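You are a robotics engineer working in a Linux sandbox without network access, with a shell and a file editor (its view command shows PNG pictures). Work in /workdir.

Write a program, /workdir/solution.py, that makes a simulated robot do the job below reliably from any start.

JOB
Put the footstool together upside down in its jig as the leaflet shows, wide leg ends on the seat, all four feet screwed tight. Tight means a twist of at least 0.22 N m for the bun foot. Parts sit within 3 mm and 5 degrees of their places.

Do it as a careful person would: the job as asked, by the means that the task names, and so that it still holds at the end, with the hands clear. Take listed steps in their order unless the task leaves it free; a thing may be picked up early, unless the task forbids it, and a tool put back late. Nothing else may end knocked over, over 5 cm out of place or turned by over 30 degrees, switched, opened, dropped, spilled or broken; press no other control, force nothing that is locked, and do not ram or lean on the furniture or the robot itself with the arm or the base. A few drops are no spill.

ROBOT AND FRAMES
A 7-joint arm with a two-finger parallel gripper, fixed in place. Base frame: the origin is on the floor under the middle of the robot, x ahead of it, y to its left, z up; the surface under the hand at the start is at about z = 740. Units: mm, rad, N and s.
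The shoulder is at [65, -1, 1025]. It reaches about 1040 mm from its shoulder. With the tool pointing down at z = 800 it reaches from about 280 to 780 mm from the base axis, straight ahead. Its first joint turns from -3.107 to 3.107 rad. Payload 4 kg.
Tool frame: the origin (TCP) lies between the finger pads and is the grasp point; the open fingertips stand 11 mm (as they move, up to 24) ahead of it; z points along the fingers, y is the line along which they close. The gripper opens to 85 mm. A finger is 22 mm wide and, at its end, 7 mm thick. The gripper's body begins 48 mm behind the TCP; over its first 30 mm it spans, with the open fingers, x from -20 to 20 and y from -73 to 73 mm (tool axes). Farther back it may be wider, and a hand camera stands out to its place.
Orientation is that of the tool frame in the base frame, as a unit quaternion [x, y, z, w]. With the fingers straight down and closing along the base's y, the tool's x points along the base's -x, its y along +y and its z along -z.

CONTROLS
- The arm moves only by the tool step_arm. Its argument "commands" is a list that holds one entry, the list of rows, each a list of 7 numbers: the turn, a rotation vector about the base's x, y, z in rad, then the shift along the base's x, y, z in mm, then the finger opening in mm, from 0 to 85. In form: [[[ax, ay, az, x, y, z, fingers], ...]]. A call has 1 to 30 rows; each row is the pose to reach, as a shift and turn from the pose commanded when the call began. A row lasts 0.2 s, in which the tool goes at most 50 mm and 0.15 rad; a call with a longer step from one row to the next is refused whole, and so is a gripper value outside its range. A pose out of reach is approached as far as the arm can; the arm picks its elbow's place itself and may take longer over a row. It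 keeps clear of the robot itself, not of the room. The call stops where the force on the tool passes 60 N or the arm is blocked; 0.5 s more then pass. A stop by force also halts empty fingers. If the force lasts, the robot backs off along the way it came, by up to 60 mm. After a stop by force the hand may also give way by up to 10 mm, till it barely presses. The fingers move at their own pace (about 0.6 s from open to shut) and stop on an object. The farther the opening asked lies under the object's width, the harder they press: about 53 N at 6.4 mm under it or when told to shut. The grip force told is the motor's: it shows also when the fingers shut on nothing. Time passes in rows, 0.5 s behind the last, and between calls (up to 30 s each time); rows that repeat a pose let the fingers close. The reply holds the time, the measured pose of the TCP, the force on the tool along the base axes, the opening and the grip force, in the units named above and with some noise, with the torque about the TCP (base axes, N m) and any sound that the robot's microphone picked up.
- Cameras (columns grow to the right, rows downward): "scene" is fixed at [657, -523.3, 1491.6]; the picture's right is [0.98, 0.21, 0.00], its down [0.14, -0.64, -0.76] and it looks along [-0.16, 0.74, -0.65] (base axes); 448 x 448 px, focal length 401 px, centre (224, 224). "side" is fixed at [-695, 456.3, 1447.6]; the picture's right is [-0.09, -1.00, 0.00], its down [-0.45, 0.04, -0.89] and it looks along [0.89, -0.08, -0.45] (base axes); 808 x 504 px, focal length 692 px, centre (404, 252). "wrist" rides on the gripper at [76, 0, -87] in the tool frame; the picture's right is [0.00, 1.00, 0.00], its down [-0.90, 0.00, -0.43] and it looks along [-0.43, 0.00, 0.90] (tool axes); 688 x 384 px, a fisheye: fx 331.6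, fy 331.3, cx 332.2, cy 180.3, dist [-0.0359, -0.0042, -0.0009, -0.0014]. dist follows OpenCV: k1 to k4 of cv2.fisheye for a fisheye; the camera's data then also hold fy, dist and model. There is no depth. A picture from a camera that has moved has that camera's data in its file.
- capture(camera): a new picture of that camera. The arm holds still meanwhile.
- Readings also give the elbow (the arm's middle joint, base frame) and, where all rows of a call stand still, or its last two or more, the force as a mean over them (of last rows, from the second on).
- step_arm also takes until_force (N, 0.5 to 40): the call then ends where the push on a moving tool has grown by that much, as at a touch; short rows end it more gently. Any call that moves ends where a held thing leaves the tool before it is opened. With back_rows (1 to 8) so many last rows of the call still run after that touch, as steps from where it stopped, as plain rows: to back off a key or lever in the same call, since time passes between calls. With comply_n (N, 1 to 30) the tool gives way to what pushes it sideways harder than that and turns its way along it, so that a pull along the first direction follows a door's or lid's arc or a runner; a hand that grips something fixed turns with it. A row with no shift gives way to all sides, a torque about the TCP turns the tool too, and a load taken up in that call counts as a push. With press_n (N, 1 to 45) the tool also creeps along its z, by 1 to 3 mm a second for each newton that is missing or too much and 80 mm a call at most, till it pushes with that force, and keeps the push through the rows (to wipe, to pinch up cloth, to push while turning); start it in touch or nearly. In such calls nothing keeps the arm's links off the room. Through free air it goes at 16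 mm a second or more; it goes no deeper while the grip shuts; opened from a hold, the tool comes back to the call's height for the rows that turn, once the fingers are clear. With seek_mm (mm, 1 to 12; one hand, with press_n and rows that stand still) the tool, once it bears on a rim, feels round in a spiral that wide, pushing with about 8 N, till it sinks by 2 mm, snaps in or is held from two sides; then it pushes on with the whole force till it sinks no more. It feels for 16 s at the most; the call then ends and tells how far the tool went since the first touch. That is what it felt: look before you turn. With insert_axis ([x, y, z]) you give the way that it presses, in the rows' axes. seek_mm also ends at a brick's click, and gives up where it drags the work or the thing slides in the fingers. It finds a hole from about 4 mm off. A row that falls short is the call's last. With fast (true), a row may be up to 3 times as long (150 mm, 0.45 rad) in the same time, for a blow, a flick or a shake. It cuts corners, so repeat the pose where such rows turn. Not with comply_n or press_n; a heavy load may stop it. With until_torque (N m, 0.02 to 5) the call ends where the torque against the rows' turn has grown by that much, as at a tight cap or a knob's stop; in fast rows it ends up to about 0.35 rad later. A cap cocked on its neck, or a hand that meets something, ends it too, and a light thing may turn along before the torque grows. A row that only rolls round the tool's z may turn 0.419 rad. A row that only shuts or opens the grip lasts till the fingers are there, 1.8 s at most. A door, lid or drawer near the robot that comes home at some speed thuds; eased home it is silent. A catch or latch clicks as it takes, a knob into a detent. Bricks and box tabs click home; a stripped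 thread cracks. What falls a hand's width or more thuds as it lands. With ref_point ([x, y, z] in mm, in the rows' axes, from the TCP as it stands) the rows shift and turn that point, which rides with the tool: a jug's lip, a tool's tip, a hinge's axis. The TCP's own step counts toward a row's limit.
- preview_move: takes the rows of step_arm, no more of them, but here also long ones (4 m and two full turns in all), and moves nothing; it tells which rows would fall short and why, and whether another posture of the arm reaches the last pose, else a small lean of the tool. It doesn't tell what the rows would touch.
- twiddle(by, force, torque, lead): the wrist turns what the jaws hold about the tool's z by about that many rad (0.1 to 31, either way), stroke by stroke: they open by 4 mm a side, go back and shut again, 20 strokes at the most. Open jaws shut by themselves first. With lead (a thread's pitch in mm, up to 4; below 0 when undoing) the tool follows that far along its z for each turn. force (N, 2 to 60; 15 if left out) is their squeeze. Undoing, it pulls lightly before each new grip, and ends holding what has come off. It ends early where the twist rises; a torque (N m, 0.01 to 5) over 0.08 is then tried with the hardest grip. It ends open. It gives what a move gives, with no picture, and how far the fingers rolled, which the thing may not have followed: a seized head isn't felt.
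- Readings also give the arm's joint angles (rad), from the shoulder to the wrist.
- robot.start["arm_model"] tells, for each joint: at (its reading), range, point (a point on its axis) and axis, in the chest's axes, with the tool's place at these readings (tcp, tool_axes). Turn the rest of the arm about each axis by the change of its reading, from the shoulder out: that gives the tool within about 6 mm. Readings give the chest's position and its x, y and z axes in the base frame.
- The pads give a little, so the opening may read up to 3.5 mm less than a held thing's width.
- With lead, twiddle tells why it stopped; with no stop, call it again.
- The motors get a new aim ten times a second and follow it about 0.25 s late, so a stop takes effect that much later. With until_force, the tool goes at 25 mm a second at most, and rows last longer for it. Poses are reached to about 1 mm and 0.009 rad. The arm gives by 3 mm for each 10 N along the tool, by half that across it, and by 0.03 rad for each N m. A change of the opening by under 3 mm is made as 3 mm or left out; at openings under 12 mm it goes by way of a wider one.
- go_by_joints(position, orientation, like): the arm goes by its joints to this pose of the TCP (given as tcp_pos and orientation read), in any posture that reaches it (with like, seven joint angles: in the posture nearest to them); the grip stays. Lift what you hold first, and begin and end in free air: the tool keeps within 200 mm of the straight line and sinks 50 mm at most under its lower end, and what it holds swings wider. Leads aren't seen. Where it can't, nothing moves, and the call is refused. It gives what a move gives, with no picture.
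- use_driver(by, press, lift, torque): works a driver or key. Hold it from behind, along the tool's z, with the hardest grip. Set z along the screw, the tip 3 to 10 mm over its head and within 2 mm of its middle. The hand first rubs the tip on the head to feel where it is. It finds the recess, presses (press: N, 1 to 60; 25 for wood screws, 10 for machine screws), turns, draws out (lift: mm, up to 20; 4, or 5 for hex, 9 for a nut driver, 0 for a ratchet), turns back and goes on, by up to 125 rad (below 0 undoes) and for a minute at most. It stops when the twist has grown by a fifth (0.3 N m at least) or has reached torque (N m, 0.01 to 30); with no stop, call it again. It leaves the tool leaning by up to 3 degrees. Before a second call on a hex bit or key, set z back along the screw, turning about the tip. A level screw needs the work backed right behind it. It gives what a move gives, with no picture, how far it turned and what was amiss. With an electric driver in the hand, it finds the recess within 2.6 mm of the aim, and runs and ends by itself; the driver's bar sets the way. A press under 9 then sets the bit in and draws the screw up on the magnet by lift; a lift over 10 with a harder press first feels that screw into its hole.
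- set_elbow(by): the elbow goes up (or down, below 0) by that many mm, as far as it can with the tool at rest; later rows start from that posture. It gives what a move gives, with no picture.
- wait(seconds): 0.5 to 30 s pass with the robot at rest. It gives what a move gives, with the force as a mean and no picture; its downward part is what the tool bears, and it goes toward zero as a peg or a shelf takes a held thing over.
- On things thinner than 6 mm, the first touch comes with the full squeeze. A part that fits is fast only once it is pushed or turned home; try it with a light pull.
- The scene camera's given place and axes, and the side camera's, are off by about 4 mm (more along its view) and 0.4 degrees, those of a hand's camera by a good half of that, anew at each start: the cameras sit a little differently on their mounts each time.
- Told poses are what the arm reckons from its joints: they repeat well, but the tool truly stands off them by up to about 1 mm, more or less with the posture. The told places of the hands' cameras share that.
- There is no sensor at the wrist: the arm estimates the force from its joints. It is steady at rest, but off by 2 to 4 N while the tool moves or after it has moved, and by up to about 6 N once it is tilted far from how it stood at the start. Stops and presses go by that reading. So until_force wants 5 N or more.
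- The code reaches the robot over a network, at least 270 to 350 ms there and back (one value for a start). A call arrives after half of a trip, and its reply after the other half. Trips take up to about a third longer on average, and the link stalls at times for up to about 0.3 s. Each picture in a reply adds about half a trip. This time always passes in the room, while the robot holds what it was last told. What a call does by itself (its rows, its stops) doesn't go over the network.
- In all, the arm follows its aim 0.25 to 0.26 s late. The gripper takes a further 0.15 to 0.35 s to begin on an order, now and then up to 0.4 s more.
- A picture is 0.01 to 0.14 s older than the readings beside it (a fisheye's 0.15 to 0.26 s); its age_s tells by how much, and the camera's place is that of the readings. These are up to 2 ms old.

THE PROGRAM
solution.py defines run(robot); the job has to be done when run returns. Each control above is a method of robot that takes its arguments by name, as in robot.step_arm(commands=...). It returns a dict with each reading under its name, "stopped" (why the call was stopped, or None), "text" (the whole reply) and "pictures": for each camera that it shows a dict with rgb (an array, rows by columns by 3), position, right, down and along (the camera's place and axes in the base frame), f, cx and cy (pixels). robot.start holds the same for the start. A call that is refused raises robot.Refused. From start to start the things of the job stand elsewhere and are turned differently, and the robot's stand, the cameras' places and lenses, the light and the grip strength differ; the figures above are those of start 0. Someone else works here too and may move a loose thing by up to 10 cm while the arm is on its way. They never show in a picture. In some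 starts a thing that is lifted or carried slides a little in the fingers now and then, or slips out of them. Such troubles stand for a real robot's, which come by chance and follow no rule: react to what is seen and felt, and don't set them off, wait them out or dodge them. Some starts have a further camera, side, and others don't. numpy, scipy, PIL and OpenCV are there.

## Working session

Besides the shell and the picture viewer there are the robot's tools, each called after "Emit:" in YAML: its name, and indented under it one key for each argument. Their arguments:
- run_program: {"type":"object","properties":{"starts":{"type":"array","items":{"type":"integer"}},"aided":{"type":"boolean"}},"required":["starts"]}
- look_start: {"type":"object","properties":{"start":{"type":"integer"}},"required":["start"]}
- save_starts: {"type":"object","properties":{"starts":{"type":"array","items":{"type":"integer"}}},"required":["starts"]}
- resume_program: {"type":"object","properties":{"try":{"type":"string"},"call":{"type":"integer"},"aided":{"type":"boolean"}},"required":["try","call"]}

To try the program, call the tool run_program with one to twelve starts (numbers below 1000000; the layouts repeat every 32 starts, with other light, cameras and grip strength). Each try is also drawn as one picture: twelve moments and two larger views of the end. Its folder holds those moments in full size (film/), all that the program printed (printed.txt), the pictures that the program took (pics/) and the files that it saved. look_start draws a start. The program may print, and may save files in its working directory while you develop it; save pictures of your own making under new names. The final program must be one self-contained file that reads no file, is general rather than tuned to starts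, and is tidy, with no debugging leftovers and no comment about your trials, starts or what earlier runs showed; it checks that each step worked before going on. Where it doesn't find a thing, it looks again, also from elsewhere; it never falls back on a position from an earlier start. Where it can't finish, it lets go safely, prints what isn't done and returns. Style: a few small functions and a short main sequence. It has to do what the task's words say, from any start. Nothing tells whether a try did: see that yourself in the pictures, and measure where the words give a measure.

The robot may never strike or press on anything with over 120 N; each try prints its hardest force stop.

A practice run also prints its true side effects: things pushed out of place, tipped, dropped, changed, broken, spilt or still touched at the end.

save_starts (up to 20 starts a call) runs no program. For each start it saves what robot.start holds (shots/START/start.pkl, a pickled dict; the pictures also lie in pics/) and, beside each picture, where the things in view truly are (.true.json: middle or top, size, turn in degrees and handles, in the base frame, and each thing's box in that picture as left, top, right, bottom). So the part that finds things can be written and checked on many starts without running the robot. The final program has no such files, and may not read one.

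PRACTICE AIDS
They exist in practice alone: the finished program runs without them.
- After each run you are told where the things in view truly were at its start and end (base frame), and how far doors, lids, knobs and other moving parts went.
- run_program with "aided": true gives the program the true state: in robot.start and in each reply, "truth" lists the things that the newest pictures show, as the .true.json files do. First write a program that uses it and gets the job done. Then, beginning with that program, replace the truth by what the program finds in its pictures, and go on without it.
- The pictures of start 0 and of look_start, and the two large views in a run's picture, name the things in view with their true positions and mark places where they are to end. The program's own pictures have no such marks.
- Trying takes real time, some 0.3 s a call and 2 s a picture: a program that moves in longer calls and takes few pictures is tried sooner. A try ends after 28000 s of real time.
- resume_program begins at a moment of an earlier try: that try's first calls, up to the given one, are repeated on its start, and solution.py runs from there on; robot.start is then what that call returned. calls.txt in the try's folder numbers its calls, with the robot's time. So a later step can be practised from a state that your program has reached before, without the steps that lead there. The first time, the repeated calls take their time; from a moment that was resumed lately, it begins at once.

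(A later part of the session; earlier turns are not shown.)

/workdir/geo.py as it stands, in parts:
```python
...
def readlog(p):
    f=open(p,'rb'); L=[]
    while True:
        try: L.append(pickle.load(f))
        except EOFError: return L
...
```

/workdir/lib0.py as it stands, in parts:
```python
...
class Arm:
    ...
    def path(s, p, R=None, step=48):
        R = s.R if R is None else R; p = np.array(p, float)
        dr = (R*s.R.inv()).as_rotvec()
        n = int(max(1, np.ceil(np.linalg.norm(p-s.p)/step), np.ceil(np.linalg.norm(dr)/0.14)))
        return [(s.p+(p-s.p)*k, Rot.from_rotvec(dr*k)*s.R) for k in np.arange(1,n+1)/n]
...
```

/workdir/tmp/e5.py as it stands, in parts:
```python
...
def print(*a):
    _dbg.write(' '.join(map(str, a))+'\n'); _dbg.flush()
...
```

View /workdir/start0/pics/000_scene.png

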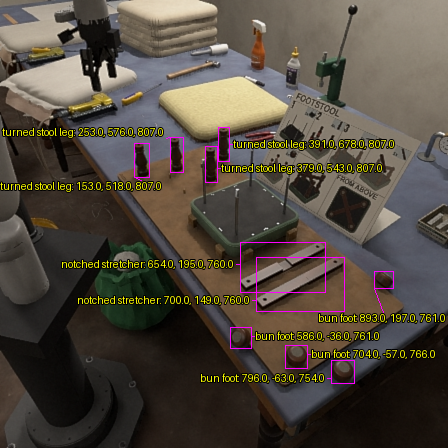

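```bash
cd /workdir && cat tmp/fake.py && cat tmp/d.sh tmp/show.py && ls runs | tail -20
```

```text
"""Kinematic stand-in with a crude renderer, to exercise the program's logic."""
exec(open('tmp/vlib.py').read())
import geo, traceback
class Refused(Exception): pass
WOODC=np.array([110,77,63]); 
class Thing:
    def __init__(s,shape,pose,notch=False): s.shape,s.pose,s.notch,s.rod,s.turn=shape,pose,notch,False,0
def pieces(shape):
    if shape is STRETCHER: return [lattice([a,b],[-12.7,12.7],[-8,8]) for a,b in zip(span(-125.5,125.5,20),span(-125.5,125.5,20)[1:])]
    z=np.unique(shape.skin[:,2].round(3)); r=[np.hypot(*shape.skin[abs(shape.skin[:,2]-h)<.01,:2].T).max() for h in z]
    R=[level(np.arange(32)*np.pi/16)*a+h*UP for a,h in zip(r,z)]
    return [np.vstack(p) for p in zip(R,R[1:])]
PIECES={s:pieces(s) for s in (LEG,FOOT,STRETCHER)}
class Fake:
    Refused=Refused
    def __init__(s,n,slip=0.0,seed=0):
        s.rng=np.random.default_rng(seed+n); s.slip=slip; s.t=0; s.n=0; s.warn=[]
        st=pickle.load(open(f'shots/{n}/start.pkl','rb')); s.start=st; s.lens={k:v for k,v in st['pictures']['wrist'].items() if k!='rgb'}
        s.pose=frame(st['tcp_pos'],Rotation.from_quat(st['orientation']).as_rotvec()); s.w=85.; s.held=None; s.j7=st['joint angles'][6]
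        c,yaw=trueseat(n); s.seat=frame([*c,808],yaw*UP); s.things=[]
        for t in truth0(n):
            sh=LEG if ' leg' in t['name'] else FOOT if 'bun' in t['name'] else STRETCHER if 'stretcher' in t['name'] else None
            if sh is None: continue
            p=np.array(t['centre']); P=frame(p,np.radians(t['yaw'])*UP)
            if sh is LEG and t['tilt']: P=frame(p,(np.radians(t['yaw'])+np.pi*(level(np.radians(t['yaw']))@p<0))*UP)@frame(turn=(0,1.63,0))
            if sh is FOOT and t['tilt']:
                x,y,_=within(s.seat,p); d=np.argmax([x-150,-210-x,y-440,-440-y]); P=frame(p,(yaw+[0,np.pi,np.pi/2,-np.pi/2][d])*UP)@frame(turn=(0,np.radians(t['tilt']),0))
            s.things.append(Thing(sh,P,sh is STRETCHER and t['tilt']==0))
        u,v=np.meshgrid(np.arange(688.),np.arange(384.)); s.rays=geo.ray({**s.lens,'right':[1,0,0],'down':[0,1,0],'along':[0,0,1]},np.dstack([u,v]))
        s.mount=frame(s.rng.normal(0,1,3),s.rng.normal(0,.002,3))
        s.rods=carry(s.seat,fourfold(lattice([78],[78],[140])))
    def reply(s,stopped=None):
        s.t+=0.85; s.n+=1
        return {'tcp_pos':(s.pose[:3,3]+s.rng.normal(0,.1,3)).tolist(),'orientation':Rotation.from_matrix(s.pose[:3,:3]).as_quat().tolist(),'gripper_width':s.w,'stopped':stopped,'joint angles':[0]*6+[s.j7],'time_s':s.t,'text':''}
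    def capture(s,camera):
        s.t+=.6; s.n+=1
        if camera!='wrist': return {'pictures':{camera:s.start['pictures'][camera]}}
        told=s.pose@CAMERA; eye=told@s.mount
        pic={**s.lens,'position':told[:3,3].tolist(),'right':told[:3,0].tolist(),'down':told[:3,1].tolist(),'along':told[:3,2].tolist()}
        E=np.linalg.inv(s.seat)@eye; d=s.rays@E[:3,:3].T; im=np.zeros((384,688,3),'u1'); im[:]=(90,100,135)
        def at(z): return E[:2,3]+d[...,:2]*((z-E[2,3])/np.minimum(d[...,2:],-1e-3))
        p=at(-56); im[(abs(p[...,0]+30)<180)&(abs(p[...,1])<440)]=(150,123,91)
        V=View.__new__(View); V.lens=pic; V.eye=eye
        def fill(pts,col):
            if (within(eye,pts)[:,2]<1).any(): return
            cv2.fillConvexPoly(im,cv2.convexHull((V.project(pts)*16).round().astype('i4')),tuple(map(int,col)),cv2.LINE_8,4)
        def seat():
            for z in (-56,-40,-25,-12,0):
                o=np.linalg.norm(np.maximum(abs(at(z))-86,0),axis=-1); im[o<30]=(70,95,70)
            im[o<20]=(60,60,60)
        C=level(np.arange(24)*np.pi/12); done=False
        for t in sorted(s.things,key=lambda t:(t.pose[2,3]>815 and (t is s.held or abs(within(s.seat,t.pose[:3,3])[:2]).max()<120),t.pose[2,3]-.05*np.linalg.norm(t.pose[:3,3]-eye[:3,3]))):
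            if not done and t.pose[2,3]>815 and (t is s.held or abs(within(s.seat,t.pose[:3,3])[:2]).max()<120): seat(); done=True
            e=within(t.pose,eye[:3,3]); col=WOODC*{LEG:.8,FOOT:1.1,STRETCHER:1.4}[t.shape]
            for pc in PIECES[t.shape]: fill(carry(t.pose,pc),col)
            if t.shape is STRETCHER:
                if t.notch: fill(carry(t.pose,lattice([-13,13],[-11,11],[8])),col*.55)
                for x in (-110.3,110.3): fill(carry(t.pose,C*4.5+[x,0,8]),(15,15,15))
            else:
                h=t.shape.skin[:,2].max()
                if e[2]>h: fill(carry(t.pose,C*(4.4 if t.shape is LEG else 11)+(h+(t.shape is FOOT))*UP),(15,15,15) if t.shape is LEG else (105,102,96))
                if e[2]<-h: fill(carry(t.pose,C*4.4-h*UP),(15,15,15))
        if not done: seat()
        for b in box_points(hand_boxes(s.w)[:10]): fill(carry(s.pose,b),(25,25,25))
        pic['rgb']=np.clip(cv2.GaussianBlur(im,(0,0),.6)+s.rng.normal(0,1.5,im.shape),0,255).astype('u1'); s.last=pic
        return {'pictures':{'wrist':pic}}
    def rest_z(s,t,P):
        """lowest height that the part's middle may have here"""
        low=carry(P,t.shape.skin[:,:3]); holes=carry(P,lattice([-110.3,110.3] if t.shape is STRETCHER else [0],[0],[t.shape.skin[:,2].min()]))
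        off=np.linalg.norm(holes[:,None,:2]-s.rods[:,:2],axis=2).min(1)
        if off.max()<14 and P[2,2]>.9 and low[:,2].min()>800:
            t.rod=off.max()<1.3 or t.rod and holes[:,2].min()<947
            return {LEG:863,STRETCHER:926,FOOT:953-min(t.turn*1.25/6.283,5)}[t.shape] if t.rod else 948+P[2,3]-holes[:,2].min()
        t.rod=False
        return P[2,3]-(low[:,2]-surface(s.seat,low)).min()
    def watch(s):
        pts=[(n,p) for n,p in [('jig',carry(s.seat,JIG[JIG[:,2]<=0]))]+[(t.shape.name,carry(t.pose,t.shape.bulk)) for t in s.things if t is not s.held]]
        B=hand_boxes(s.w)
        for n,p in pts:
            if gap(s.pose,B,p)<.01 and not (n=='foot' and s.w<43): s.note('hand touches '+n)
        if headroom(s.pose,B,s.seat)<0: s.note('hand under surface')
        if s.held and not s.held.rod:
            for n,p in pts+[('rod',carry(s.seat,JIG[(JIG[:,2]>0)&(JIG[:,2]<138)]))]:
                if s.held.shape.contains(within(s.held.pose,p)).any(): s.note('held touches '+n)
    def note(s,w):
        if not s.warn or s.warn[-1][1]!=w: s.warn.append((s.n,w))
    def fingers(s,w):
        if s.held:
            if w>s.w+1: t,s.held=s.held,None; s.settle(t); s.w=w
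            return
        for t in s.things:
            p=within(s.pose,carry(t.pose,t.shape.skin[:,:3])); p=p[(abs(p[:,0])<11)&(abs(p[:,1])<s.w/2+1)&(p[:,2]>-14)&(p[:,2]<22)]
            if len(p) and np.ptp(p[:,1])>w:
                if not t.rod: t.pose=frame(-s.pose[:3,1]*(p[:,1].max()+p[:,1].min())/2)@t.pose
                s.held,s.w,s.grip=t,np.ptp(p[:,1]),np.linalg.inv(s.pose)@t.pose; return
        s.w=w
    def settle(s,t):
        P=t.pose.copy()
        if t.shape is STRETCHER: P=frame(P[:3,3],np.arctan2(P[1,0],P[0,0])*UP)
        elif P[2,2]>(.96 if t.shape is LEG else .7): P=frame(P[:3,3])
        elif t.shape is LEG: P=frame(P[:3,3],np.arctan2(P[1,2],P[0,2])*UP)@frame(turn=(0,1.63,0))
        P[2,3]=s.rest_z(t,P)
        if t.rod and t.shape is not STRETCHER: P[:2,3]=s.rods[np.linalg.norm(s.rods[:,:2]-P[:2,3],axis=1).argmin(),:2]
        t.pose=P
    def step_arm(s,commands,**kw):
        rows=np.array(commands[0]); P0=s.pose.copy(); prev=P0
        if not 1<=len(rows)<=30: raise Refused('rows')
        G=[]
        for r in rows:
            P=frame(turn=r[:3])@P0; P[:3,3]=P0[:3,3]+r[3:6]; d,a=apart(prev,P); tb=turn_between(prev,P)
            if d>50 or a>(.419 if d<1 and abs(unit(tb)@prev[:3,2])>.999 else .15) or not 0<=r[6]<=85: raise Refused(f'step {d} {a} {r[6]}')
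            G.append((P,r[6])); prev=P
        for P,w in G:
            d,a=apart(s.pose,P); s.t+=max(.2,d/25 if 'until_force' in kw else 0); A=s.pose
            if too_far(P,-5): s.note('out of reach'); return s.reply()
            if d<.01 and a<.001: s.fingers(w); s.watch(); continue
            if not s.held: s.w=w
            n=int(d/(.5 if 'until_force' in kw else 15))+1
            for k in range(1,n+1):
                Q=between(A,P,k/n); dr=wrap(roll(Q)-roll(s.pose))
                if s.held and s.held.rod and s.held.shape is FOOT and a>.2:
                    s.held.turn-=dr; s.held.pose[2,3]=953-min(s.held.turn*1.25/6.283,5)
                    if s.held.turn>25.2: s.held.turn=25.2; return s.reply('torque grew')
                elif s.held:
                    H=Q@s.grip
                    if H[2,3]<s.rest_z(s.held,H)-(1 if 'until_force' in kw else 6) and Q[2,3]<s.pose[2,3]-.01:
                        if 'until_force' not in kw: s.note('RAM')
                        return s.reply('force')
                    s.held.pose=H
                    if 'until_force' not in kw and not s.held.rod and s.rng.random()<s.slip:
                        t,s.held=s.held,None; s.w=0; s.note('(slip)')
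                        if t.shape is LEG: t.pose=frame(t.pose[:3,3],s.rng.uniform(0,6.3)*UP)@frame(turn=(0,1.6,0))
                        s.settle(t); return s.reply('the held thing left the tool')
                s.pose=Q; s.j7+=dr
                if abs(s.j7)>3.05: s.note('j7 limit')
                if k==n or k%8==0 or 'until_force' not in kw: s.watch()
        return s.reply()
    def go_by_joints(s,position,orientation,like):
        s.pose=frame(position,Rotation.from_quat(orientation).as_rotvec()); s.j7=float(roll(s.pose)); s.t+=7
        if s.held: s.held.pose=s.pose@s.grip
        return s.reply()
    def twiddle(s,by,force,torque,lead):
        s.fingers(0); t=s.held; s.held=None; s.w=61; s.t+=13
        if t: t.turn=min(t.turn+by,25.3); t.pose[2,3]=953-min(t.turn*1.25/6.283,5)
        return s.reply('the twist at the wrist rose to the torque asked for' if t and t.turn>25.2 else None)
def trace(name):
    f=globals()[name]
    def g(*a,**k):
        t=time.time(); r=f(*a,**k)
        if VERB: print(f'   [{R.n}] {name}',[x.name if isinstance(x,Shape) else (x.shape.name,x.pose[:3,3].round(),round(x.pose[2,2],2)) if isinstance(x,Part) else '' for x in a[1:2]],'->',r if isinstance(r,(bool,np.bool_)) or r is None else (f'lean {lean(r.tool):.2f} roll {roll(r.tool):.2f} pitch {pitch_of(r.held.grip):.2f} z {r.held.grip[2,3]:.0f} open {r.opening:.0f}' if isinstance(r,Grasp) else '.'),f'{time.time()-t:.1f}s',flush=True)
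        CNT[name,bool(r is not None and r is not False and r is not np.False_)]+=1
        return r
    globals()[name]=g
import collections
for n in ('pick','plan_grasp','close_in','park','onto_rods','slide_home','seen_at','screw','recover'): trace(n)
if __name__=='__main__':
    VERB='v' in sys.argv; slip=.01 if 'slip' in sys.argv else 0
    for n in [int(a) for a in sys.argv[1:] if a.isdigit()]:
        R=Fake(n,slip); CNT=collections.Counter(); t0=time.time(); print('== layout',n,end=' ' if not VERB else '\n')
        try: run(R)
        except Exception: traceback.print_exc()
        print('   sim',round(R.t),'calls',R.n,'real',round(time.time()-t0),'warn',R.warn,'fails',{k[0]:v for k,v in CNT.items() if not k[1]},'parks',CNT['park',True],'z',[round(t.pose[2,3]) for t in R.things],flush=True)
#!/bin/bash
grep -v -E "fit |plan_grasp.*lean|find_parts|close_in.*True|the force on the tool changed|torque grew|rose to the torque|pick.*True|slide_home.*True|onto_rods.*True|seen_at.*True" runs/$1/dbg.txt | cut -c1-${2:-150}
import sys; sys.path.insert(0,'.')
from geo import *
L=readlog(f'runs/{sys.argv[1]}/log.pkl')
for i in range(int(sys.argv[2]),min(len(L),int(sys.argv[3])+1)):
    n,kw,o=L[i]
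    if n=='capture': continue
    k={a:b for a,b in kw.items() if a!='commands'}
    tail=o['text'].split('chest axes')[-1].split('\n',1)[1:] 
    print(i,n[:7],len(kw['commands'][0]) if 'commands' in kw else '',k or '',o.get('time_s'),o.get('tcp_pos'),o.get('ft_force'),'tz',o.get('torque',[0,0,0])[2],'w',o.get('gripper_width'),o.get('finger_force'),(tail[0].replace('\n',' | ')[:int(sys.argv[4]) if len(sys.argv)>4 else 110] if tail else ''))
005_start1
006_start0
006_start13
006_start20
006_start30
007_start1
007_start10
007_start22
007_start24
007_start26
007_start9
008_start9
009_start9
010_start9
011_start0
011_start1
011_start2
011_start23
011_start6
011_start9
```

```bash
cd /workdir && cat tmp/short.py && for r in 011_start0 011_start23 011_start2; do echo == $r; tmp/d.sh $r 140; done
```

```text
exec(open('tmp/vlib.py').read())
import re
def pose_of(o): return frame(o['tcp_pos'],Rotation.from_quat(o['orientation']).as_rotvec())
for r in sys.argv[1:]:
    L=readlog(f'runs/{r}/log.pkl'); print(r)
    for line in open(f'runs/{r}/dbg.txt'):
        if 'fell short' not in line: continue
        i=int(line[1:].split()[0]); n,k,o=L[i]; prev=[x[2] for x in L[:i] if 'tcp_pos' in x[2]][-1]
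        P0=pose_of(prev); row=np.array(k['commands'][0][-1]); G=frame(turn=row[:3])@P0; G[:3,3]=P0[:3,3]+row[3:6]; P=pose_of(o)
        wl=lambda T: np.linalg.norm(T[:3,3]-HAND*T[:3,2]-SHOULDER)
        print(' ',line.split(']')[0],line.split()[2],'rows',len(k['commands'][0]),'miss',(P-G)[:3,3].round(1),round(apart(P,G)[1],3),'len goal/got',wl(G).round(),wl(P).round(),'lean',lean(G).round(2),'z',G[2,3].round(),'j',np.round(o['joint angles'],2),o['ft_force'],[x for x in o if x not in prev])
== 011_start0
[13 t27] find_seat  -> True (1.5s)
[32 t64] install leg -> True (4.3s)
[49 t96] install leg -> True (1.4s)
[66 t125] install leg -> True (1.2s)
[83 t155] install leg -> True (1.1s)
[106 t197] install stretcher -> True (9.1s)
[125 t223] install stretcher -> True (1.9s)
[146 t255] onto_rods UPSET the arm fell short
[149 t259] recover  -> None (0.0s)
[164 t283] slide_home [ 78. -78. 145.] -> False (0.1s)
[165 t284] seen_at UPSET the arm fell short
[169 t290] recover  -> None (0.0s)
[171 t291] install foot -> True (2.4s)
[188 t410] screw [ 78. -78. 145.] -> True (0.5s)
[270 t504] install foot -> True (3.4s)
[287 t594] screw [-78. -78. 145.] -> True (0.5s)
[377 t706] install foot -> True (6.4s)
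[394 t823] screw [ 78.  78. 145.] -> True (0.5s)
[397 t833] pick UPSET the arm fell short
[401 t843] recover  -> None (0.1s)
[403 t847] pick foot[899. 201. 757.] up0.82 q0.72 -> False (1.0s)
[406 t855] pick UPSET the arm fell short
[410 t864] recover  -> None (0.1s)
[412 t867] pick foot[898. 200. 758.] up0.83 q0.83 -> False (1.0s)
[415 t876] pick UPSET the arm fell short
[419 t883] recover  -> None (0.1s)
[420 t886] pick UPSET the arm fell short
[424 t893] recover  -> None (0.0s)
[425 t896] pick UPSET the arm fell short
[429 t903] recover  -> None (0.1s)
[430 t906] pick UPSET the arm fell short
[434 t914] recover  -> None (0.0s)
[435 t917] pick UPSET the arm fell short
[439 t924] recover  -> None (0.1s)
[451 t947] park  -> True (0.1s)
[491 t995] install foot -> True (13.3s)
[508 t1080] screw [-78.  78. 145.] -> True (0.4s)
[512 t1089] recover  -> None (0.0s)
[512 t1089] end
== 011_start23
[13 t27] find_seat  -> True (1.5s)
[32 t63] install leg -> True (4.2s)
[49 t92] install leg -> True (1.2s)
[72 t128] install leg -> True (1.6s)
[89 t156] install leg -> True (1.2s)
[93 t165] pick stretcher[771.  80. 763.] up1.00 q0.90 -> False (2.0s)
[111 t191] install stretcher -> True (7.9s)
[128 t214] install stretcher -> True (2.2s)
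[149 t247] seen_at UPSET the arm fell short
[153 t254] recover  -> None (0.0s)
[155 t256] install foot -> True (2.0s)
[170 t346] screw [ 78. -78. 145.] -> True (0.4s)
[186 t368] install foot -> True (1.7s)
[203 t458] screw [-78. -78. 145.] -> True (0.4s)
[204 t461] pick UPSET the arm fell short
[208 t469] recover  -> None (0.1s)
[249 t518] install foot -> True (2.8s)
[266 t639] screw [ 78.  78. 145.] -> True (0.6s)
[267 t644] pick UPSET the arm fell short
[271 t651] recover  -> None (0.1s)
[273 t655] plan_grasp foot[983.  80. 762.] up1.00 q0.91 -> None (0.0s)
[273 t655] pick foot[985.  78. 768.] up1.00 q0.90 -> False (1.0s)
[276 t662] pick UPSET the arm fell short
[280 t672] recover  -> None (0.1s)
[282 t675] plan_grasp foot[983.  79. 761.] up1.00 q0.85 -> None (0.0s)
[282 t675] pick foot[985.  79. 768.] up1.00 q0.93 -> False (1.2s)
[285 t683] pick UPSET the arm fell short
[289 t690] recover  -> None (0.1s)
[291 t694] plan_grasp foot[982.  79. 759.] up1.00 q0.68 -> None (0.0s)
[291 t694] pick foot[985.  80. 768.] up1.00 q0.92 -> False (1.2s)
[305 t722] park  -> True (0.2s)
[346 t770] install foot -> True (11.1s)
[363 t861] screw [-78.  78. 145.] -> True (0.5s)
[367 t868] recover  -> None (0.0s)
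[367 t868] end
== 011_start2
[13 t28] find_seat  -> True (1.5s)
[32 t66] install leg -> True (4.5s)
[50 t100] install leg -> True (1.4s)
[67 t131] install leg -> True (1.3s)
[84 t162] install leg -> True (1.5s)
[87 t173] pick UPSET the arm fell short
[91 t181] recover  -> None (0.0s)
[108 t206] install stretcher -> True (7.9s)
[125 t231] install stretcher -> True (2.2s)
[146 t267] seen_at UPSET the arm fell short
[150 t273] recover  -> None (0.0s)
[152 t275] install foot -> True (2.3s)
[167 t365] screw [ 78. -78. 145.] -> True (0.4s)
[168 t368] pick UPSET the arm fell short
[172 t377] recover  -> None (0.0s)
[189 t401] install foot -> True (1.6s)
[206 t488] screw [-78. -78. 145.] -> True (0.4s)
[230 t520] install foot -> True (2.2s)
[247 t628] screw [ 78.  78. 145.] -> True (0.5s)
[265 t656] install foot -> True (3.7s)
[282 t746] screw [-78.  78. 145.] -> True (0.4s)
[286 t753] recover  -> None (0.0s)
[286 t753] end
```

```bash
cd /workdir && cat tmp/vlib.py tmp/replay.py tmp/ins.py; ls runs/011_start0 runs/011_start0/film | head -40
```

```text
import sys; sys.path.insert(0,'.')
from geo import readlog, trueseat, save, truth0
exec(''.join(open(f'src/{n}.py').read() for n in ('a_base','b_find','c_move','d_bench')))
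np.set_printoptions(precision=2,suppress=True,linewidth=200)
import time, pickle
NAME={'leg':' leg','foot':'bun','stretcher':'stretcher'}
def draw(view,items,z=2):
    im=cv2.resize((255*(view.lens['rgb']/255)**.7).astype('u1'),None,fx=z,fy=z,interpolation=cv2.INTER_CUBIC)
    im[cv2.resize(view.hidden,None,fx=z,fy=z)>.5,1]+=25
    for it in items:
        shape,pose=it[:2]
        pts,_,tones=outline(shape,pose,view)
        for p in view.project(carry(pose,pts)):
            x,y=((p+.5)*z-.5).round().astype(int)
            if 0<=y<im.shape[0] and 0<=x<im.shape[1]: im[y,x]=(0,255,255)
        if len(it)>2: cv2.putText(im,f'{shape.name[0]}{it[2]:.2f}',tuple((view.project(pose[:3,3])*z+[12,0]).astype(int).tolist()),0,.45,(255,255,0),1)
    return im
def calib(L,s):
    c,yaw=trueseat(s); g=frame([*c,808],yaw*UP)
    I=[i for i,(n,k,o) in enumerate(L[:14]) if n=='capture' and 'wrist' in o['pictures']]
    V=[mk(L,i) for i in I]; V=[v for v in V if fit(SEAT,g,[v],[4,4,1,0,0,.02])[1]>.6]
    seat,q,m=fit(SEAT,g,V,[10,10,.7,0,0,.1,2,2,2,.005,.005,.005])
    px=np.vstack([sample(v.rgb,v.project(carry(seat,lattice(span(-60,60,10),span(-60,60,10),[0])))[None])[0] for v in V])
    w=np.median(px/px.mean(1,keepdims=True),0)
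    return seat,m,w
def mk(L,i,mount=np.eye(4),white=1.):
    v=View(L[i][2]['pictures']['wrist'],mount,white)
    w=[o['gripper_width'] for _,_,o in L[:i] if 'gripper_width' in o][-1]
    v.tool=v.told@np.linalg.inv(CAMERA)
    for p in box_points(hand_boxes(w)[:10]): v.hide(carry(v.tool,p))
    return v
def sheet(ims,cols=2,out='tmp/a.png'):
    while len(ims)%cols: ims.append(ims[0]*0)
    save(out,np.vstack([np.hstack(ims[i:i+cols]) for i in range(0,len(ims),cols)]))
SH={'leg':LEG,'foot':FOOT,'stretcher':STRETCHER,'seat':SEAT}
def load_run(r): return readlog(f'runs/{r}/log.pkl'), pickle.load(open(f'runs/{r}/ev.pkl','rb'))
def view_of(L,e,mount=None,seat=None,hide=True):
    v=View(L[e['n']][2]['pictures']['wrist'],e['mount'] if mount is None else mount,e['white']); v.tool=v.told@np.linalg.inv(CAMERA)
    for p in box_points(hand_boxes(e['width'])[:10]): v.hide(carry(v.tool,p))
    for n,g in e['placed'] if hide else []: v.hide(carry((e['seat'] if seat is None else seat)@g,SH[n].bulk))
    return v
def recal(L,E,z=808,sz=.02):
    g=E[0]['res'][0].copy(); g[2,3]=z
    V=[mk(L,i) for i in range(E[0]['n'],E[1]['n']+1) if L[i][0]=='capture']
    return fit(SEAT,g,V,(10,10,sz,0,0,.1,3,3,4,.005,.005,.005))+(V,)
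def rv(P): return Rotation.from_matrix(P[:3,:3]).as_rotvec()
"""Replays a try's log through the solution it ran; stores the inputs of every non-loose fit and every look."""
import sys,os,pickle,numpy as np
sys.path.insert(0,'.')
from geo import readlog
class Refused(Exception): pass
class Rep:
    Refused=Refused
    def __init__(s,L): s.L=L; s.start=L[0][2]; s.n=0
    def __getattr__(s,name):
        def call(**kw):
            s.n+=1
            if s.n>=len(s.L): raise EOFError
            n,k,o=s.L[s.n]
            if n=='refused': raise Refused(o['text'])
            assert n==name,(s.n,n,name); return o
        return call
for r in sys.argv[1:]:
    src=open(f'runs/{r}/solution.py').read().split('# ---- debug tail')[0]; G={}; exec(src,G)
    R=Rep(readlog(f'runs/{r}/log.pkl')); EV=[]; B=[]
    init=G['Bench'].__init__
    def ini(self,robot): B.append(self); init(self,robot)
    G['Bench'].__init__=ini
    def state():
        b=B[0]; h=b.arm.held
        return dict(n=R.n,seat=b.seat,mount=b.mount,white=b.white,width=b.arm.width,tcp=b.arm.pose,placed=[(s.name,g) for s,g in b.placed],held=h and (h.shape.name,h.grip,h.width),loose=[(p.shape.name,*p[1:]) for p in b.loose],leaflet=b.leaflet)
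    fit=G['fit']
    def f(shape,guess,views,slack,*a):
        res=fit(shape,guess,views,slack,*a)
        if slack is not G['LOOSE']: EV.append(dict(state(),by=sys._getframe(1).f_code.co_name,shape=shape.name,guess=guess,slack=slack,res=res))
        return res
    G['fit']=f
    fp=G['find_parts']
    def g(view,seat,centre,radius,known):
        res=fp(view,seat,centre,radius,known); EV.append(dict(state(),by='find_parts',centre=centre,radius=radius,known=[(p.shape.name,*p[1:]) for p in known],res=[(p.shape.name,*p[1:]) for p in res])); return res
    G['find_parts']=g
    try: G['run'](R)
    except EOFError: pass
    pickle.dump(EV,open(f'runs/{r}/ev.pkl','wb')); print(r,len(EV),R.n,len(R.L))
import re,sys,numpy as np
for r in sys.argv[1:]:
    T=open(f'runs/{r}/dbg.txt').read().split('\n'); out=[]; seat=None; n=0; first=None; last=None
    num=lambda s: np.array(re.findall(r'-?\d+\.?\d*',s),float)
    for l in T:
        if 'fit seat' in l and not out and n==0 and l.startswith('[13 '): print(r,l[14:])
        if ' pick ' in l: n=0; first=None
        m=re.search(r'fit (\w+) +(\[.*?\])',l)
        if m and m[1]=='seat': n+=1; seat=num(m[2])
        elif m:
            last=num(m[2])
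            if n==1 and first is None: first=last
        if 'onto_rods' in l: out.append(f"{n}{'' if 'True' in l else 'X'}"+(f"{(last-first)[:2].round(1)}" if n>1 and first is not None else '')+f' z{seat[2]:.0f}')
    print('   ',' | '.join(out))
runs/011_start0:
calls.txt
dbg.txt
ev.pkl
film
film.png
log.pkl
pics
printed.txt
solution.py

runs/011_start0/film:
00_0s.png
01_46s.png
02_92s.png
03_122s.png
04_178s.png
05_246s.png
06_351s.png
07_502s.png
08_693s.png
09_821s.png
10_964s.png
11_1090s.png
```

```bash
cd /workdir && export OMP_NUM_THREADS=1; python tmp/short.py 011_start0 011_start23 011_start2 011_start1 011_start6 011_start9 2>&1 | cut -c1-220
```

```text
011_start0
  [146 t255 onto_rods rows 1 miss [0.7 0.  5.7] 0.011 len goal/got 677.0 678.0 lean 0.14 z 981.0 j [ 0.3   0.89 -0.6   0.78  0.43  1.41 -0.21] [0.2, 0.3, 1.4] []
  [165 t284 seen_at rows 3 miss [ -1.2   0.9 -17.4] 0.015 len goal/got 702.0 697.0 lean 0.17 z 1033.0 j [ 0.3   0.92 -0.67  0.64  0.44  1.55 -0.18] [0.2, 0.2, -0.6] []
  [397 t833 pick rows 8 miss [-0.7  0.2 -4.7] 0.005 len goal/got 721.0 719.0 lean 0.48 z 873.0 j [ 0.38  1.25  0.72  0.44 -0.76  1.08  0.51] [0.2, 0.4, 1.5] []
  [406 t855 pick rows 6 miss [-1.5 -0.4 -6.9] 0.006 len goal/got 717.0 716.0 lean 0.49 z 873.0 j [ 0.2   1.22 -0.22  0.46  0.22  0.98  0.28] [-2.3, 0.3, -3.8] []
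  [415 t876 pick rows 6 miss [-0.5  0.1 -4.2] 0.005 len goal/got 721.0 722.0 lean 0.47 z 873.0 j [ 0.21  1.25 -0.21  0.38  0.21  1.06  0.3 ] [1.1, 0.0, -2.6] []
  [420 t886 pick rows 10 miss [ 1.6 -0.6  8.1] 0.008 len goal/got 722.0 723.0 lean 0.47 z 873.0 j [ 0.21  1.24 -0.22  0.37  0.22  1.06  0.3 ] [-1.1, -0.9, 1.0] ["joints allow a turn about the tool's z of"]
  [425 t896 pick rows 10 miss [-1.  -0.3 -6.8] 0.009 len goal/got 722.0 723.0 lean 0.47 z 873.0 j [ 0.21  1.26 -0.23  0.37  0.23  1.07  0.3 ] [-0.8, 0.5, -3.2] ["joints allow a turn about the tool's z of"]
  [430 t906 pick rows 10 miss [-0.9  0.6 -4.1] 0.008 len goal/got 722.0 722.0 lean 0.47 z 873.0 j [ 0.22  1.25 -0.22  0.38  0.24  1.06  0.29] [-1.7, -0.1, -2.9] ["joints allow a turn about the tool's z of"]
  [435 t917 pick rows 10 miss [-1.   0.2 -4.6] 0.006 len goal/got 722.0 722.0 lean 0.47 z 873.0 j [ 0.21  1.25 -0.23  0.37  0.24  1.07  0.3 ] [-0.3, 0.1, -3.6] ["joints allow a turn about the tool's z of"]
011_start23
  [149 t247 seen_at rows 3 miss [ -2.4   0.  -17.8] 0.024 len goal/got 707.0 704.0 lean 0.21 z 1034.0 j [ 0.26  0.91 -0.39  0.58  0.25  1.5   0.04] [0.1, 0.5, 0.8] []
  [204 t461 pick rows 10 miss [-0.1  0.4 -4.6] 0.01 len goal/got 726.0 727.0 lean 0.3 z 880.0 j [ 0.01  1.24 -0.12  0.29  0.2   1.33 -0.32] [0.8, -0.9, -5.1] []
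  [267 t644 pick rows 15 miss [ 2.6  1.8 11.3] 0.012 len goal/got 712.0 714.0 lean 0.75 z 880.0 j [ 0.2   1.25  0.56  0.5  -0.7   0.71  0.23] [0.9, -1.5, 2.9] []
  [276 t662 pick rows 6 miss [-0.7 -0.3 -8.3] 0.01 len goal/got 712.0 713.0 lean 0.75 z 883.0 j [ 0.12  1.25  0.18  0.51 -0.23  0.65  0.09] [0.3, 0.0, 2.6] []
  [285 t683 pick rows 6 miss [-0.4  0.2 -3.1] 0.008 len goal/got 713.0 713.0 lean 0.75 z 880.0 j [ 0.12  1.25  0.18  0.5  -0.25  0.66  0.1 ] [0.1, -0.2, 0.9] []
011_start2
  [87 t173 pick rows 6 miss [1.2 0.9 5.6] 0.007 len goal/got 728.0 729.0 lean 0.0 z 878.0 j [ 0.32  1.27 -0.63  0.23  0.61  1.68  0.33] [-0.6, 0.1, 1.5] []
  [146 t267 seen_at rows 3 miss [ -2.6   0.3 -22.2] 0.028 len goal/got 724.0 721.0 lean 0.19 z 1033.0 j [ 0.49  1.   -0.3   0.39  0.25  1.61 -0.08] [-0.1, 1.1, -0.3] []
  [168 t368 pick rows 11 miss [ 1.3 -0.8  4.2] 0.009 len goal/got 714.0 713.0 lean 0.45 z 881.0 j [ 0.14  1.17  0.02  0.49 -0.03  1.03  0.01] [-0.1, 0.6, 0.6] []
011_start1
011_start6
011_start9
```

```bash
cd /workdir && python tmp/show.py 011_start0 171 190 160 | cut -c1-330; python tmp/show.py 011_start0 394 408 160 | cut -c1-300
```

```text
172 step_ar 3  294.1 [636.6, 340.7, 969.9] [-1.4, 0.9, 0.5] tz 0.04 w 60.4 0.1 
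173 step_ar 10  300.1 [637.0, 340.4, 969.7] [1.2, 1.0, 1.0] tz 0.1 w 41.9 15.8 
174 step_ar 17 {'until_torque': 0.5} 306.9 [636.4, 340.9, 968.2] [0.4, 0.1, 1.5] tz -0.04 w 41.9 15.5 
175 step_ar 16  314.7 [636.8, 339.9, 967.5] [-0.6, -0.8, 0.6] tz 0.16 w 41.9 15.7 
176 step_ar 16 {'until_torque': 0.5} 321.8 [636.5, 340.6, 966.4] [-1.2, -2.7, 0.1] tz -0.06 w 41.9 15.8 
177 step_ar 16  329.8 [637.3, 340.1, 967.3] [-1.1, -2.0, -0.1] tz 0.03 w 41.9 15.3 
178 step_ar 16 {'until_torque': 0.5} 336.5 [636.3, 340.5, 965.9] [-0.2, -2.2, -0.4] tz 0.09 w 41.6 16.2 
179 step_ar 16  344.2 [636.6, 340.1, 966.3] [-0.9, -2.1, -0.6] tz 0.06 w 41.6 15.6 
180 step_ar 16 {'until_torque': 0.5} 350.9 [636.1, 340.5, 964.7] [-1.6, -2.8, 2.3] tz -0.05 w 41.6 15.8 
181 step_ar 16  359.4 [637.3, 340.1, 966.1] [-0.6, -2.2, 1.3] tz 0.11 w 41.6 15.3 
182 step_ar 16 {'until_torque': 0.5} 366.0 [637.4, 341.8, 964.8] [2.2, -1.1, 0.2] tz 0.0 w 41.9 16.3 
183 step_ar 16  373.7 [637.0, 339.9, 964.3] [-0.7, -2.1, 0.8] tz 0.02 w 41.6 15.6 
184 step_ar 16 {'until_torque': 0.5} 383.8 [637.3, 341.3, 964.6] [4.2, -1.1, -0.5] tz 0.14 w 41.9 15.3 
185 twiddle  {'by': 4, 'force': 25, 'torque': 0.45, 'lead': 1.25} 406.6 [636.2, 341.1, 964.5] [0.6, -0.3, -0.6] tz -0.04 w 61.1 0.0 fingers rolled: 0.017 | strokes: 2 | stopped: the twist at the wrist rose to the torque asked for
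186 step_ar 5  408.9 [636.4, 341.1, 964.4] [0.4, -0.5, -0.6] tz 0.0 w 61.1 0.1 
187 step_ar 3  410.4 [626.3, 334.2, 1027.8] [0.3, 0.5, -0.3] tz 0.03 w 61.1 0.1 
189 step_ar 13  414.5 [796.5, -64.0, 871.0] [-0.1, -0.2, 2.4] tz 0.0 w 61.1 0.3 
395 step_ar 11  826.2 [746.4, 52.7, 1052.3] [-1.3, 0.1, 0.2] tz -0.04 w 61.1 0.1 
397 step_ar 8  832.7 [885.4, 213.3, 868.2] [0.2, 0.4, 1.5] tz -0.04 w 61.1 0.0 
398 step_ar 1  835.0 [886.3, 213.7, 872.3] [-1.0, -0.4, -0.5] tz 0.0 w 81.2 0.1 
399 step_ar 11  838.2 [572.9, 133.5, 1110.1] [-0.3, -0.5, -0.1] tz 0.02 w 81.2 0.0 
400 step_ar 1  839.3 [573.0, 132.7, 1110.3] [-1.1, 0.3, 0.0] tz -0.05 w 81.2 0.0 
401 go_by_j  {'position': [573.1176036175526, 132.70389918077086, 1110.0], 'orientation': [0.9920046426100814, 0.12620138287691124, 7.727605979408947e-18, 6.074276551558752e-17], 'like': [-0.2530776079291203, 0.3, 0, 1.3, 0, 1.5, 0]} 843.4 [573.3, 132.7, 1109.6] [-0.1, 0.2, -1.3] tz -0.03 w 81.2 0.1
402 step_ar 11  846.6 [886.0, 213.2, 869.8] [0.2, 0.6, -3.2] tz -0.07 w 81.2 0.1 
404 step_ar 6  850.8 [817.6, 140.9, 1042.2] [-0.9, 0.5, 0.0] tz 0.01 w 81.2 0.1 
406 step_ar 6  855.3 [883.9, 212.1, 865.6] [-2.3, 0.3, -3.8] tz -0.04 w 81.2 0.0 
407 step_ar 1  857.3 [885.3, 212.7, 875.9] [-0.2, -0.5, -0.8] tz -0.02 w 85.1 0.1 
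408 step_ar 11  861.2 [573.1, 131.7, 1108.5] [-1.6, 0.0, 0.7] tz -0.01 w 85.1 0.0 
```

```bash
cd /workdir && for r in 011_start6 011_start9 011_start1; do echo == $r; tmp/d.sh $r 170; done; export OMP_NUM_THREADS=1; python - <<'E'
import sys; sys.path.insert(0,'.')
from geo import readlog
import glob, collections
K=collections.Counter(); ex={}
for f in glob.glob('runs/*/log.pkl'):
    try: L=readlog(f)
    except Exception as e: print(f,e); continue
    for n,k,o in L:
        for key in o:
            K[key]+=1; ex[key]=(f,o[key] if key not in('pictures','text','truth','arm_model') else '')
        if o.get('stopped'): K['STOP '+o['stopped'][:60]]+=1
for k,v in K.items(): print(v,k,str(ex.get(k,''))[:200])
E
```

```text
== 011_start6
[13 t26] find_seat  -> True (1.5s)
[32 t61] install leg -> True (4.1s)
[49 t91] install leg -> True (1.5s)
[68 t124] install leg -> True (2.7s)
[86 t159] park  -> True (0.2s)
[95 t174]    stop: stopped in row 4: the held thing left the tool; the commanded pose is  [275.2, 438.9, 923.7] [-0.5, 1.8, -1.1]
[95 t174] park UPSET the part slipped out
[99 t184] recover  -> None (0.0s)
[105 t194] pick leg[296. 456. 774.] up-0.08 q0.87 -> False (1.3s)
[119 t222] park  -> True (0.1s)
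[142 t256] install leg -> True (12.6s)
[146 t266] pick stretcher[664.  44. 765.] up1.00 q0.80 -> False (2.6s)
[146 t266] plan_grasp stretcher[616.  89. 762.] up0.99 q0.73 -> None (0.0s)
[165 t298] install stretcher -> True (11.0s)
[182 t322] install stretcher -> True (2.2s)
[198 t346] install foot -> True (1.8s)
[215 t441] screw [ 78. -78. 145.] -> True (0.4s)
[231 t465] install foot -> True (2.4s)
[248 t542] screw [-78. -78. 145.] -> True (0.4s)
[288 t591] install foot -> True (2.4s)
[305 t675] screw [ 78.  78. 145.] -> True (0.4s)
[327 t707] install foot -> True (1.8s)
[344 t785] screw [-78.  78. 145.] -> True (0.4s)
[348 t795] recover  -> None (0.0s)
[348 t795] end
== 011_start9
[13 t27] find_seat  -> True (1.5s)
[32 t63] install leg -> True (4.2s)
[49 t95] install leg -> True (1.6s)
[66 t124] install leg -> True (1.7s)
[83 t154] install leg -> True (1.2s)
[85 t157] plan_grasp stretcher[ 449. -224.  758.] up0.99 q0.75 -> None (0.0s)
[104 t189] install stretcher -> True (7.8s)
[121 t213] install stretcher -> True (2.3s)
[143 t244] install foot -> True (1.8s)
[160 t326] screw [ 78. -78. 145.] -> True (0.4s)
[177 t352] install foot -> True (1.6s)
[194 t440] screw [-78. -78. 145.] -> True (0.4s)
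[212 t468] install foot -> True (2.4s)
[229 t550] screw [ 78.  78. 145.] -> True (0.4s)
[236 t565] close_in foot[ 560. -443.  767.] up1.00 q0.89 -> False (0.1s)
[255 t592] install foot -> True (5.4s)
[272 t674] screw [-78.  78. 145.] -> True (0.4s)
[276 t680] recover  -> None (0.0s)
[276 t680] end
== 011_start1
[13 t29] find_seat  -> True (1.5s)
[32 t64] install leg -> True (3.9s)
[49 t96] install leg -> True (1.3s)
[66 t128] install leg -> True (2.0s)
[83 t157] install leg -> True (1.1s)
[108 t205] install stretcher -> True (9.1s)
[126 t232] install stretcher -> True (3.0s)
[163 t278] install foot -> True (2.1s)
[180 t365] screw [ 78. -78. 145.] -> True (0.4s)
[214 t408] install foot -> True (3.2s)
[231 t486] screw [-78. -78. 145.] -> True (0.4s)
[286 t552] install foot -> True (2.2s)
[303 t636] screw [ 78.  78. 145.] -> True (0.4s)
[320 t664] install foot -> True (1.9s)
[337 t748] screw [-78.  78. 145.] -> True (0.4s)
[341 t756] recover  -> None (0.0s)
[341 t756] end
3063 stopped ('runs/008_start9/log.pkl', None)
3063 text ('runs/008_start9/log.pkl', '')
2076 time_s ('runs/008_start9/log.pkl', 207.1)
2076 tcp_pos ('runs/008_start9/log.pkl', [537.6, -108.1, 966.8])
2076 orientation ('runs/008_start9/log.pkl', [-0.26, 0.966, -0.001, -0.001])
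2076 ft_force ('runs/008_start9/log.pkl', [0.9, -0.4, 0.2])
2076 torque ('runs/008_start9/log.pkl', [0.11, 0.42, -0.07])
2076 gripper_width ('runs/008_start9/log.pkl', 61.2)
2076 finger_force ('runs/008_start9/log.pkl', 0.0)
2076 joint angles ('runs/008_start9/log.pkl', [0.075, 0.513, 0.475, 1.482, -0.239, 1.204, -2.183])
2076 elbow ('runs/008_start9/log.pkl', [269.0, 10.1, 1390.3])
2076 chest position ('runs/008_start9/log.pkl', [-0.0, -0.0, 1025.0])
2076 chest axes ('runs/008_start9/log.pkl', [[1.0, 0.0, 0.0], [0.0, 1.0, 0.0], [0.0, 0.0, 1.0]])
927 truth ('runs/008_start9/log.pkl', '')
3063 pictures ('runs/008_start9/log.pkl', '')
20 arm_model ('runs/008_start9/log.pkl', '')
1978 joints allow a turn about the tool's z of ('runs/008_start9/log.pkl', [3.491, -4.363])
990 taken ('runs/008_start9/log.pkl', '')
313 mean force ('runs/008_start9/log.pkl', [0.34, -0.5, 0.22])
2 heard ('runs/007_start10/log.pkl', 'thud')
4 stopped in row 10 ('runs/011_start9/log.pkl', 'the torque grew by the amount asked; the commanded pose is now the measured one')
1 STOP stopped in row 10: the held thing left the tool; the command 
1 stopped in row 15 ('runs/005_start1/log.pkl', "the force on the tool changed by as much as was asked; the commanded pose now lies on the row's line, as far along as the tool got")
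1 STOP stopped in row 15: the force on the tool changed by as much  
14 stopped in row 2 ('runs/008_start9/log.pkl', 'the torque grew by the amount asked; the commanded pose is now the measured one')
10 STOP stopped in row 2: the force on the tool changed by as much a 
5 stopped in row 6 ('runs/010_start9/log.pkl', 'the torque grew by the amount asked; the commanded pose is now the measured one')
3 STOP stopped in row 6: the force on the tool changed by as much a 
6 the tool went since the first touch ('runs/010_start9/log.pkl', [1.2, -5.3, -9.4])
5 stopped in row 8 ('runs/011_start2/log.pkl', 'the torque grew by the amount asked; the commanded pose is now the measured one')
4 STOP stopped in row 8: the force on the tool changed by as much a 
6 stopped in row 9 ('runs/011_start23/log.pkl', "the force on the tool changed by as much as was asked; the commanded pose now lies on the row's line, as far along as the tool got")
1 STOP stopped in row 9: the held thing left the tool; the commande 
6 out of reach, approached as far as the arm can ('runs/007_start10/log.pkl', 'row 1 (row 1: joint 4 at its end (1 is at the shoulder); short by 26.0 mm and 0.0 rad)')
70 stopped in row 3 ('runs/011_start9/log.pkl', "the force on the tool changed by as much as was asked; the commanded pose now lies on the row's line, as far along as the tool got")
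69 STOP stopped in row 3: the force on the tool changed by as much a 
64 stops so far ('runs/007_start26/log.pkl', '1, the hardest at 60 N')
2 stopped in row 7 ('runs/011_start6/log.pkl', 'the torque grew by the amount asked; the commanded pose is now the measured one')
1 STOP stopped in row 7: the force on the tool passed its limit at  
62 stopped in row 4 ('runs/011_start9/log.pkl', "the force on the tool changed by as much as was asked; the commanded pose now lies on the row's line, as far along as the tool got")
59 STOP stopped in row 4: the force on the tool changed by as much a 
1 STOP stopped in row 4: the force on the tool passed its limit at  
5 STOP stopped in row 9: the force on the tool changed by as much a 
2 STOP stopped in row 4: the held thing left the tool; the commande 
32 fingers rolled ('runs/008_start9/log.pkl', 2.007)
32 strokes ('runs/008_start9/log.pkl', 2)
28 STOP the twist at the wrist rose to the torque asked for 
1 STOP stopped in row 7: the torque grew by the amount asked; the c 
2 STOP stopped in row 6: the torque grew by the amount asked; the c 
4 stopped in row 5 ('runs/011_start23/log.pkl', "the force on the tool changed by as much as was asked; the commanded pose now lies on the row's line, as far along as the tool got")
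4 STOP stopped in row 5: the force on the tool changed by as much a 
5 stopped in row 1 ('runs/011_start9/log.pkl', "the force on the tool changed by as much as was asked; the commanded pose now lies on the row's line, as far along as the tool got")
5 STOP stopped in row 1: the force on the tool changed by as much a 
2 stopped in row 13 ('runs/011_start9/log.pkl', 'the torque grew by the amount asked; the commanded pose is now the measured one')
1 STOP stopped in row 13: the force on the tool changed by as much  
3 STOP stopped in row 10: the torque grew by the amount asked; the  
1 STOP stopped in row 8: the torque grew by the amount asked; the c 
1 STOP stopped in row 3: the torque grew by the amount asked; the c 
1 stopped in row 12 ('runs/011_start23/log.pkl', 'the torque grew by the amount asked; the commanded pose is now the measured one')
1 STOP stopped in row 12: the torque grew by the amount asked; the  
3 STOP stopped in row 2: it sank and bears again, or is held from t 
1 STOP stopped in row 13: the torque grew by the amount asked; the  
1 STOP stopped in row 2: the torque grew by the amount asked; the c 
```

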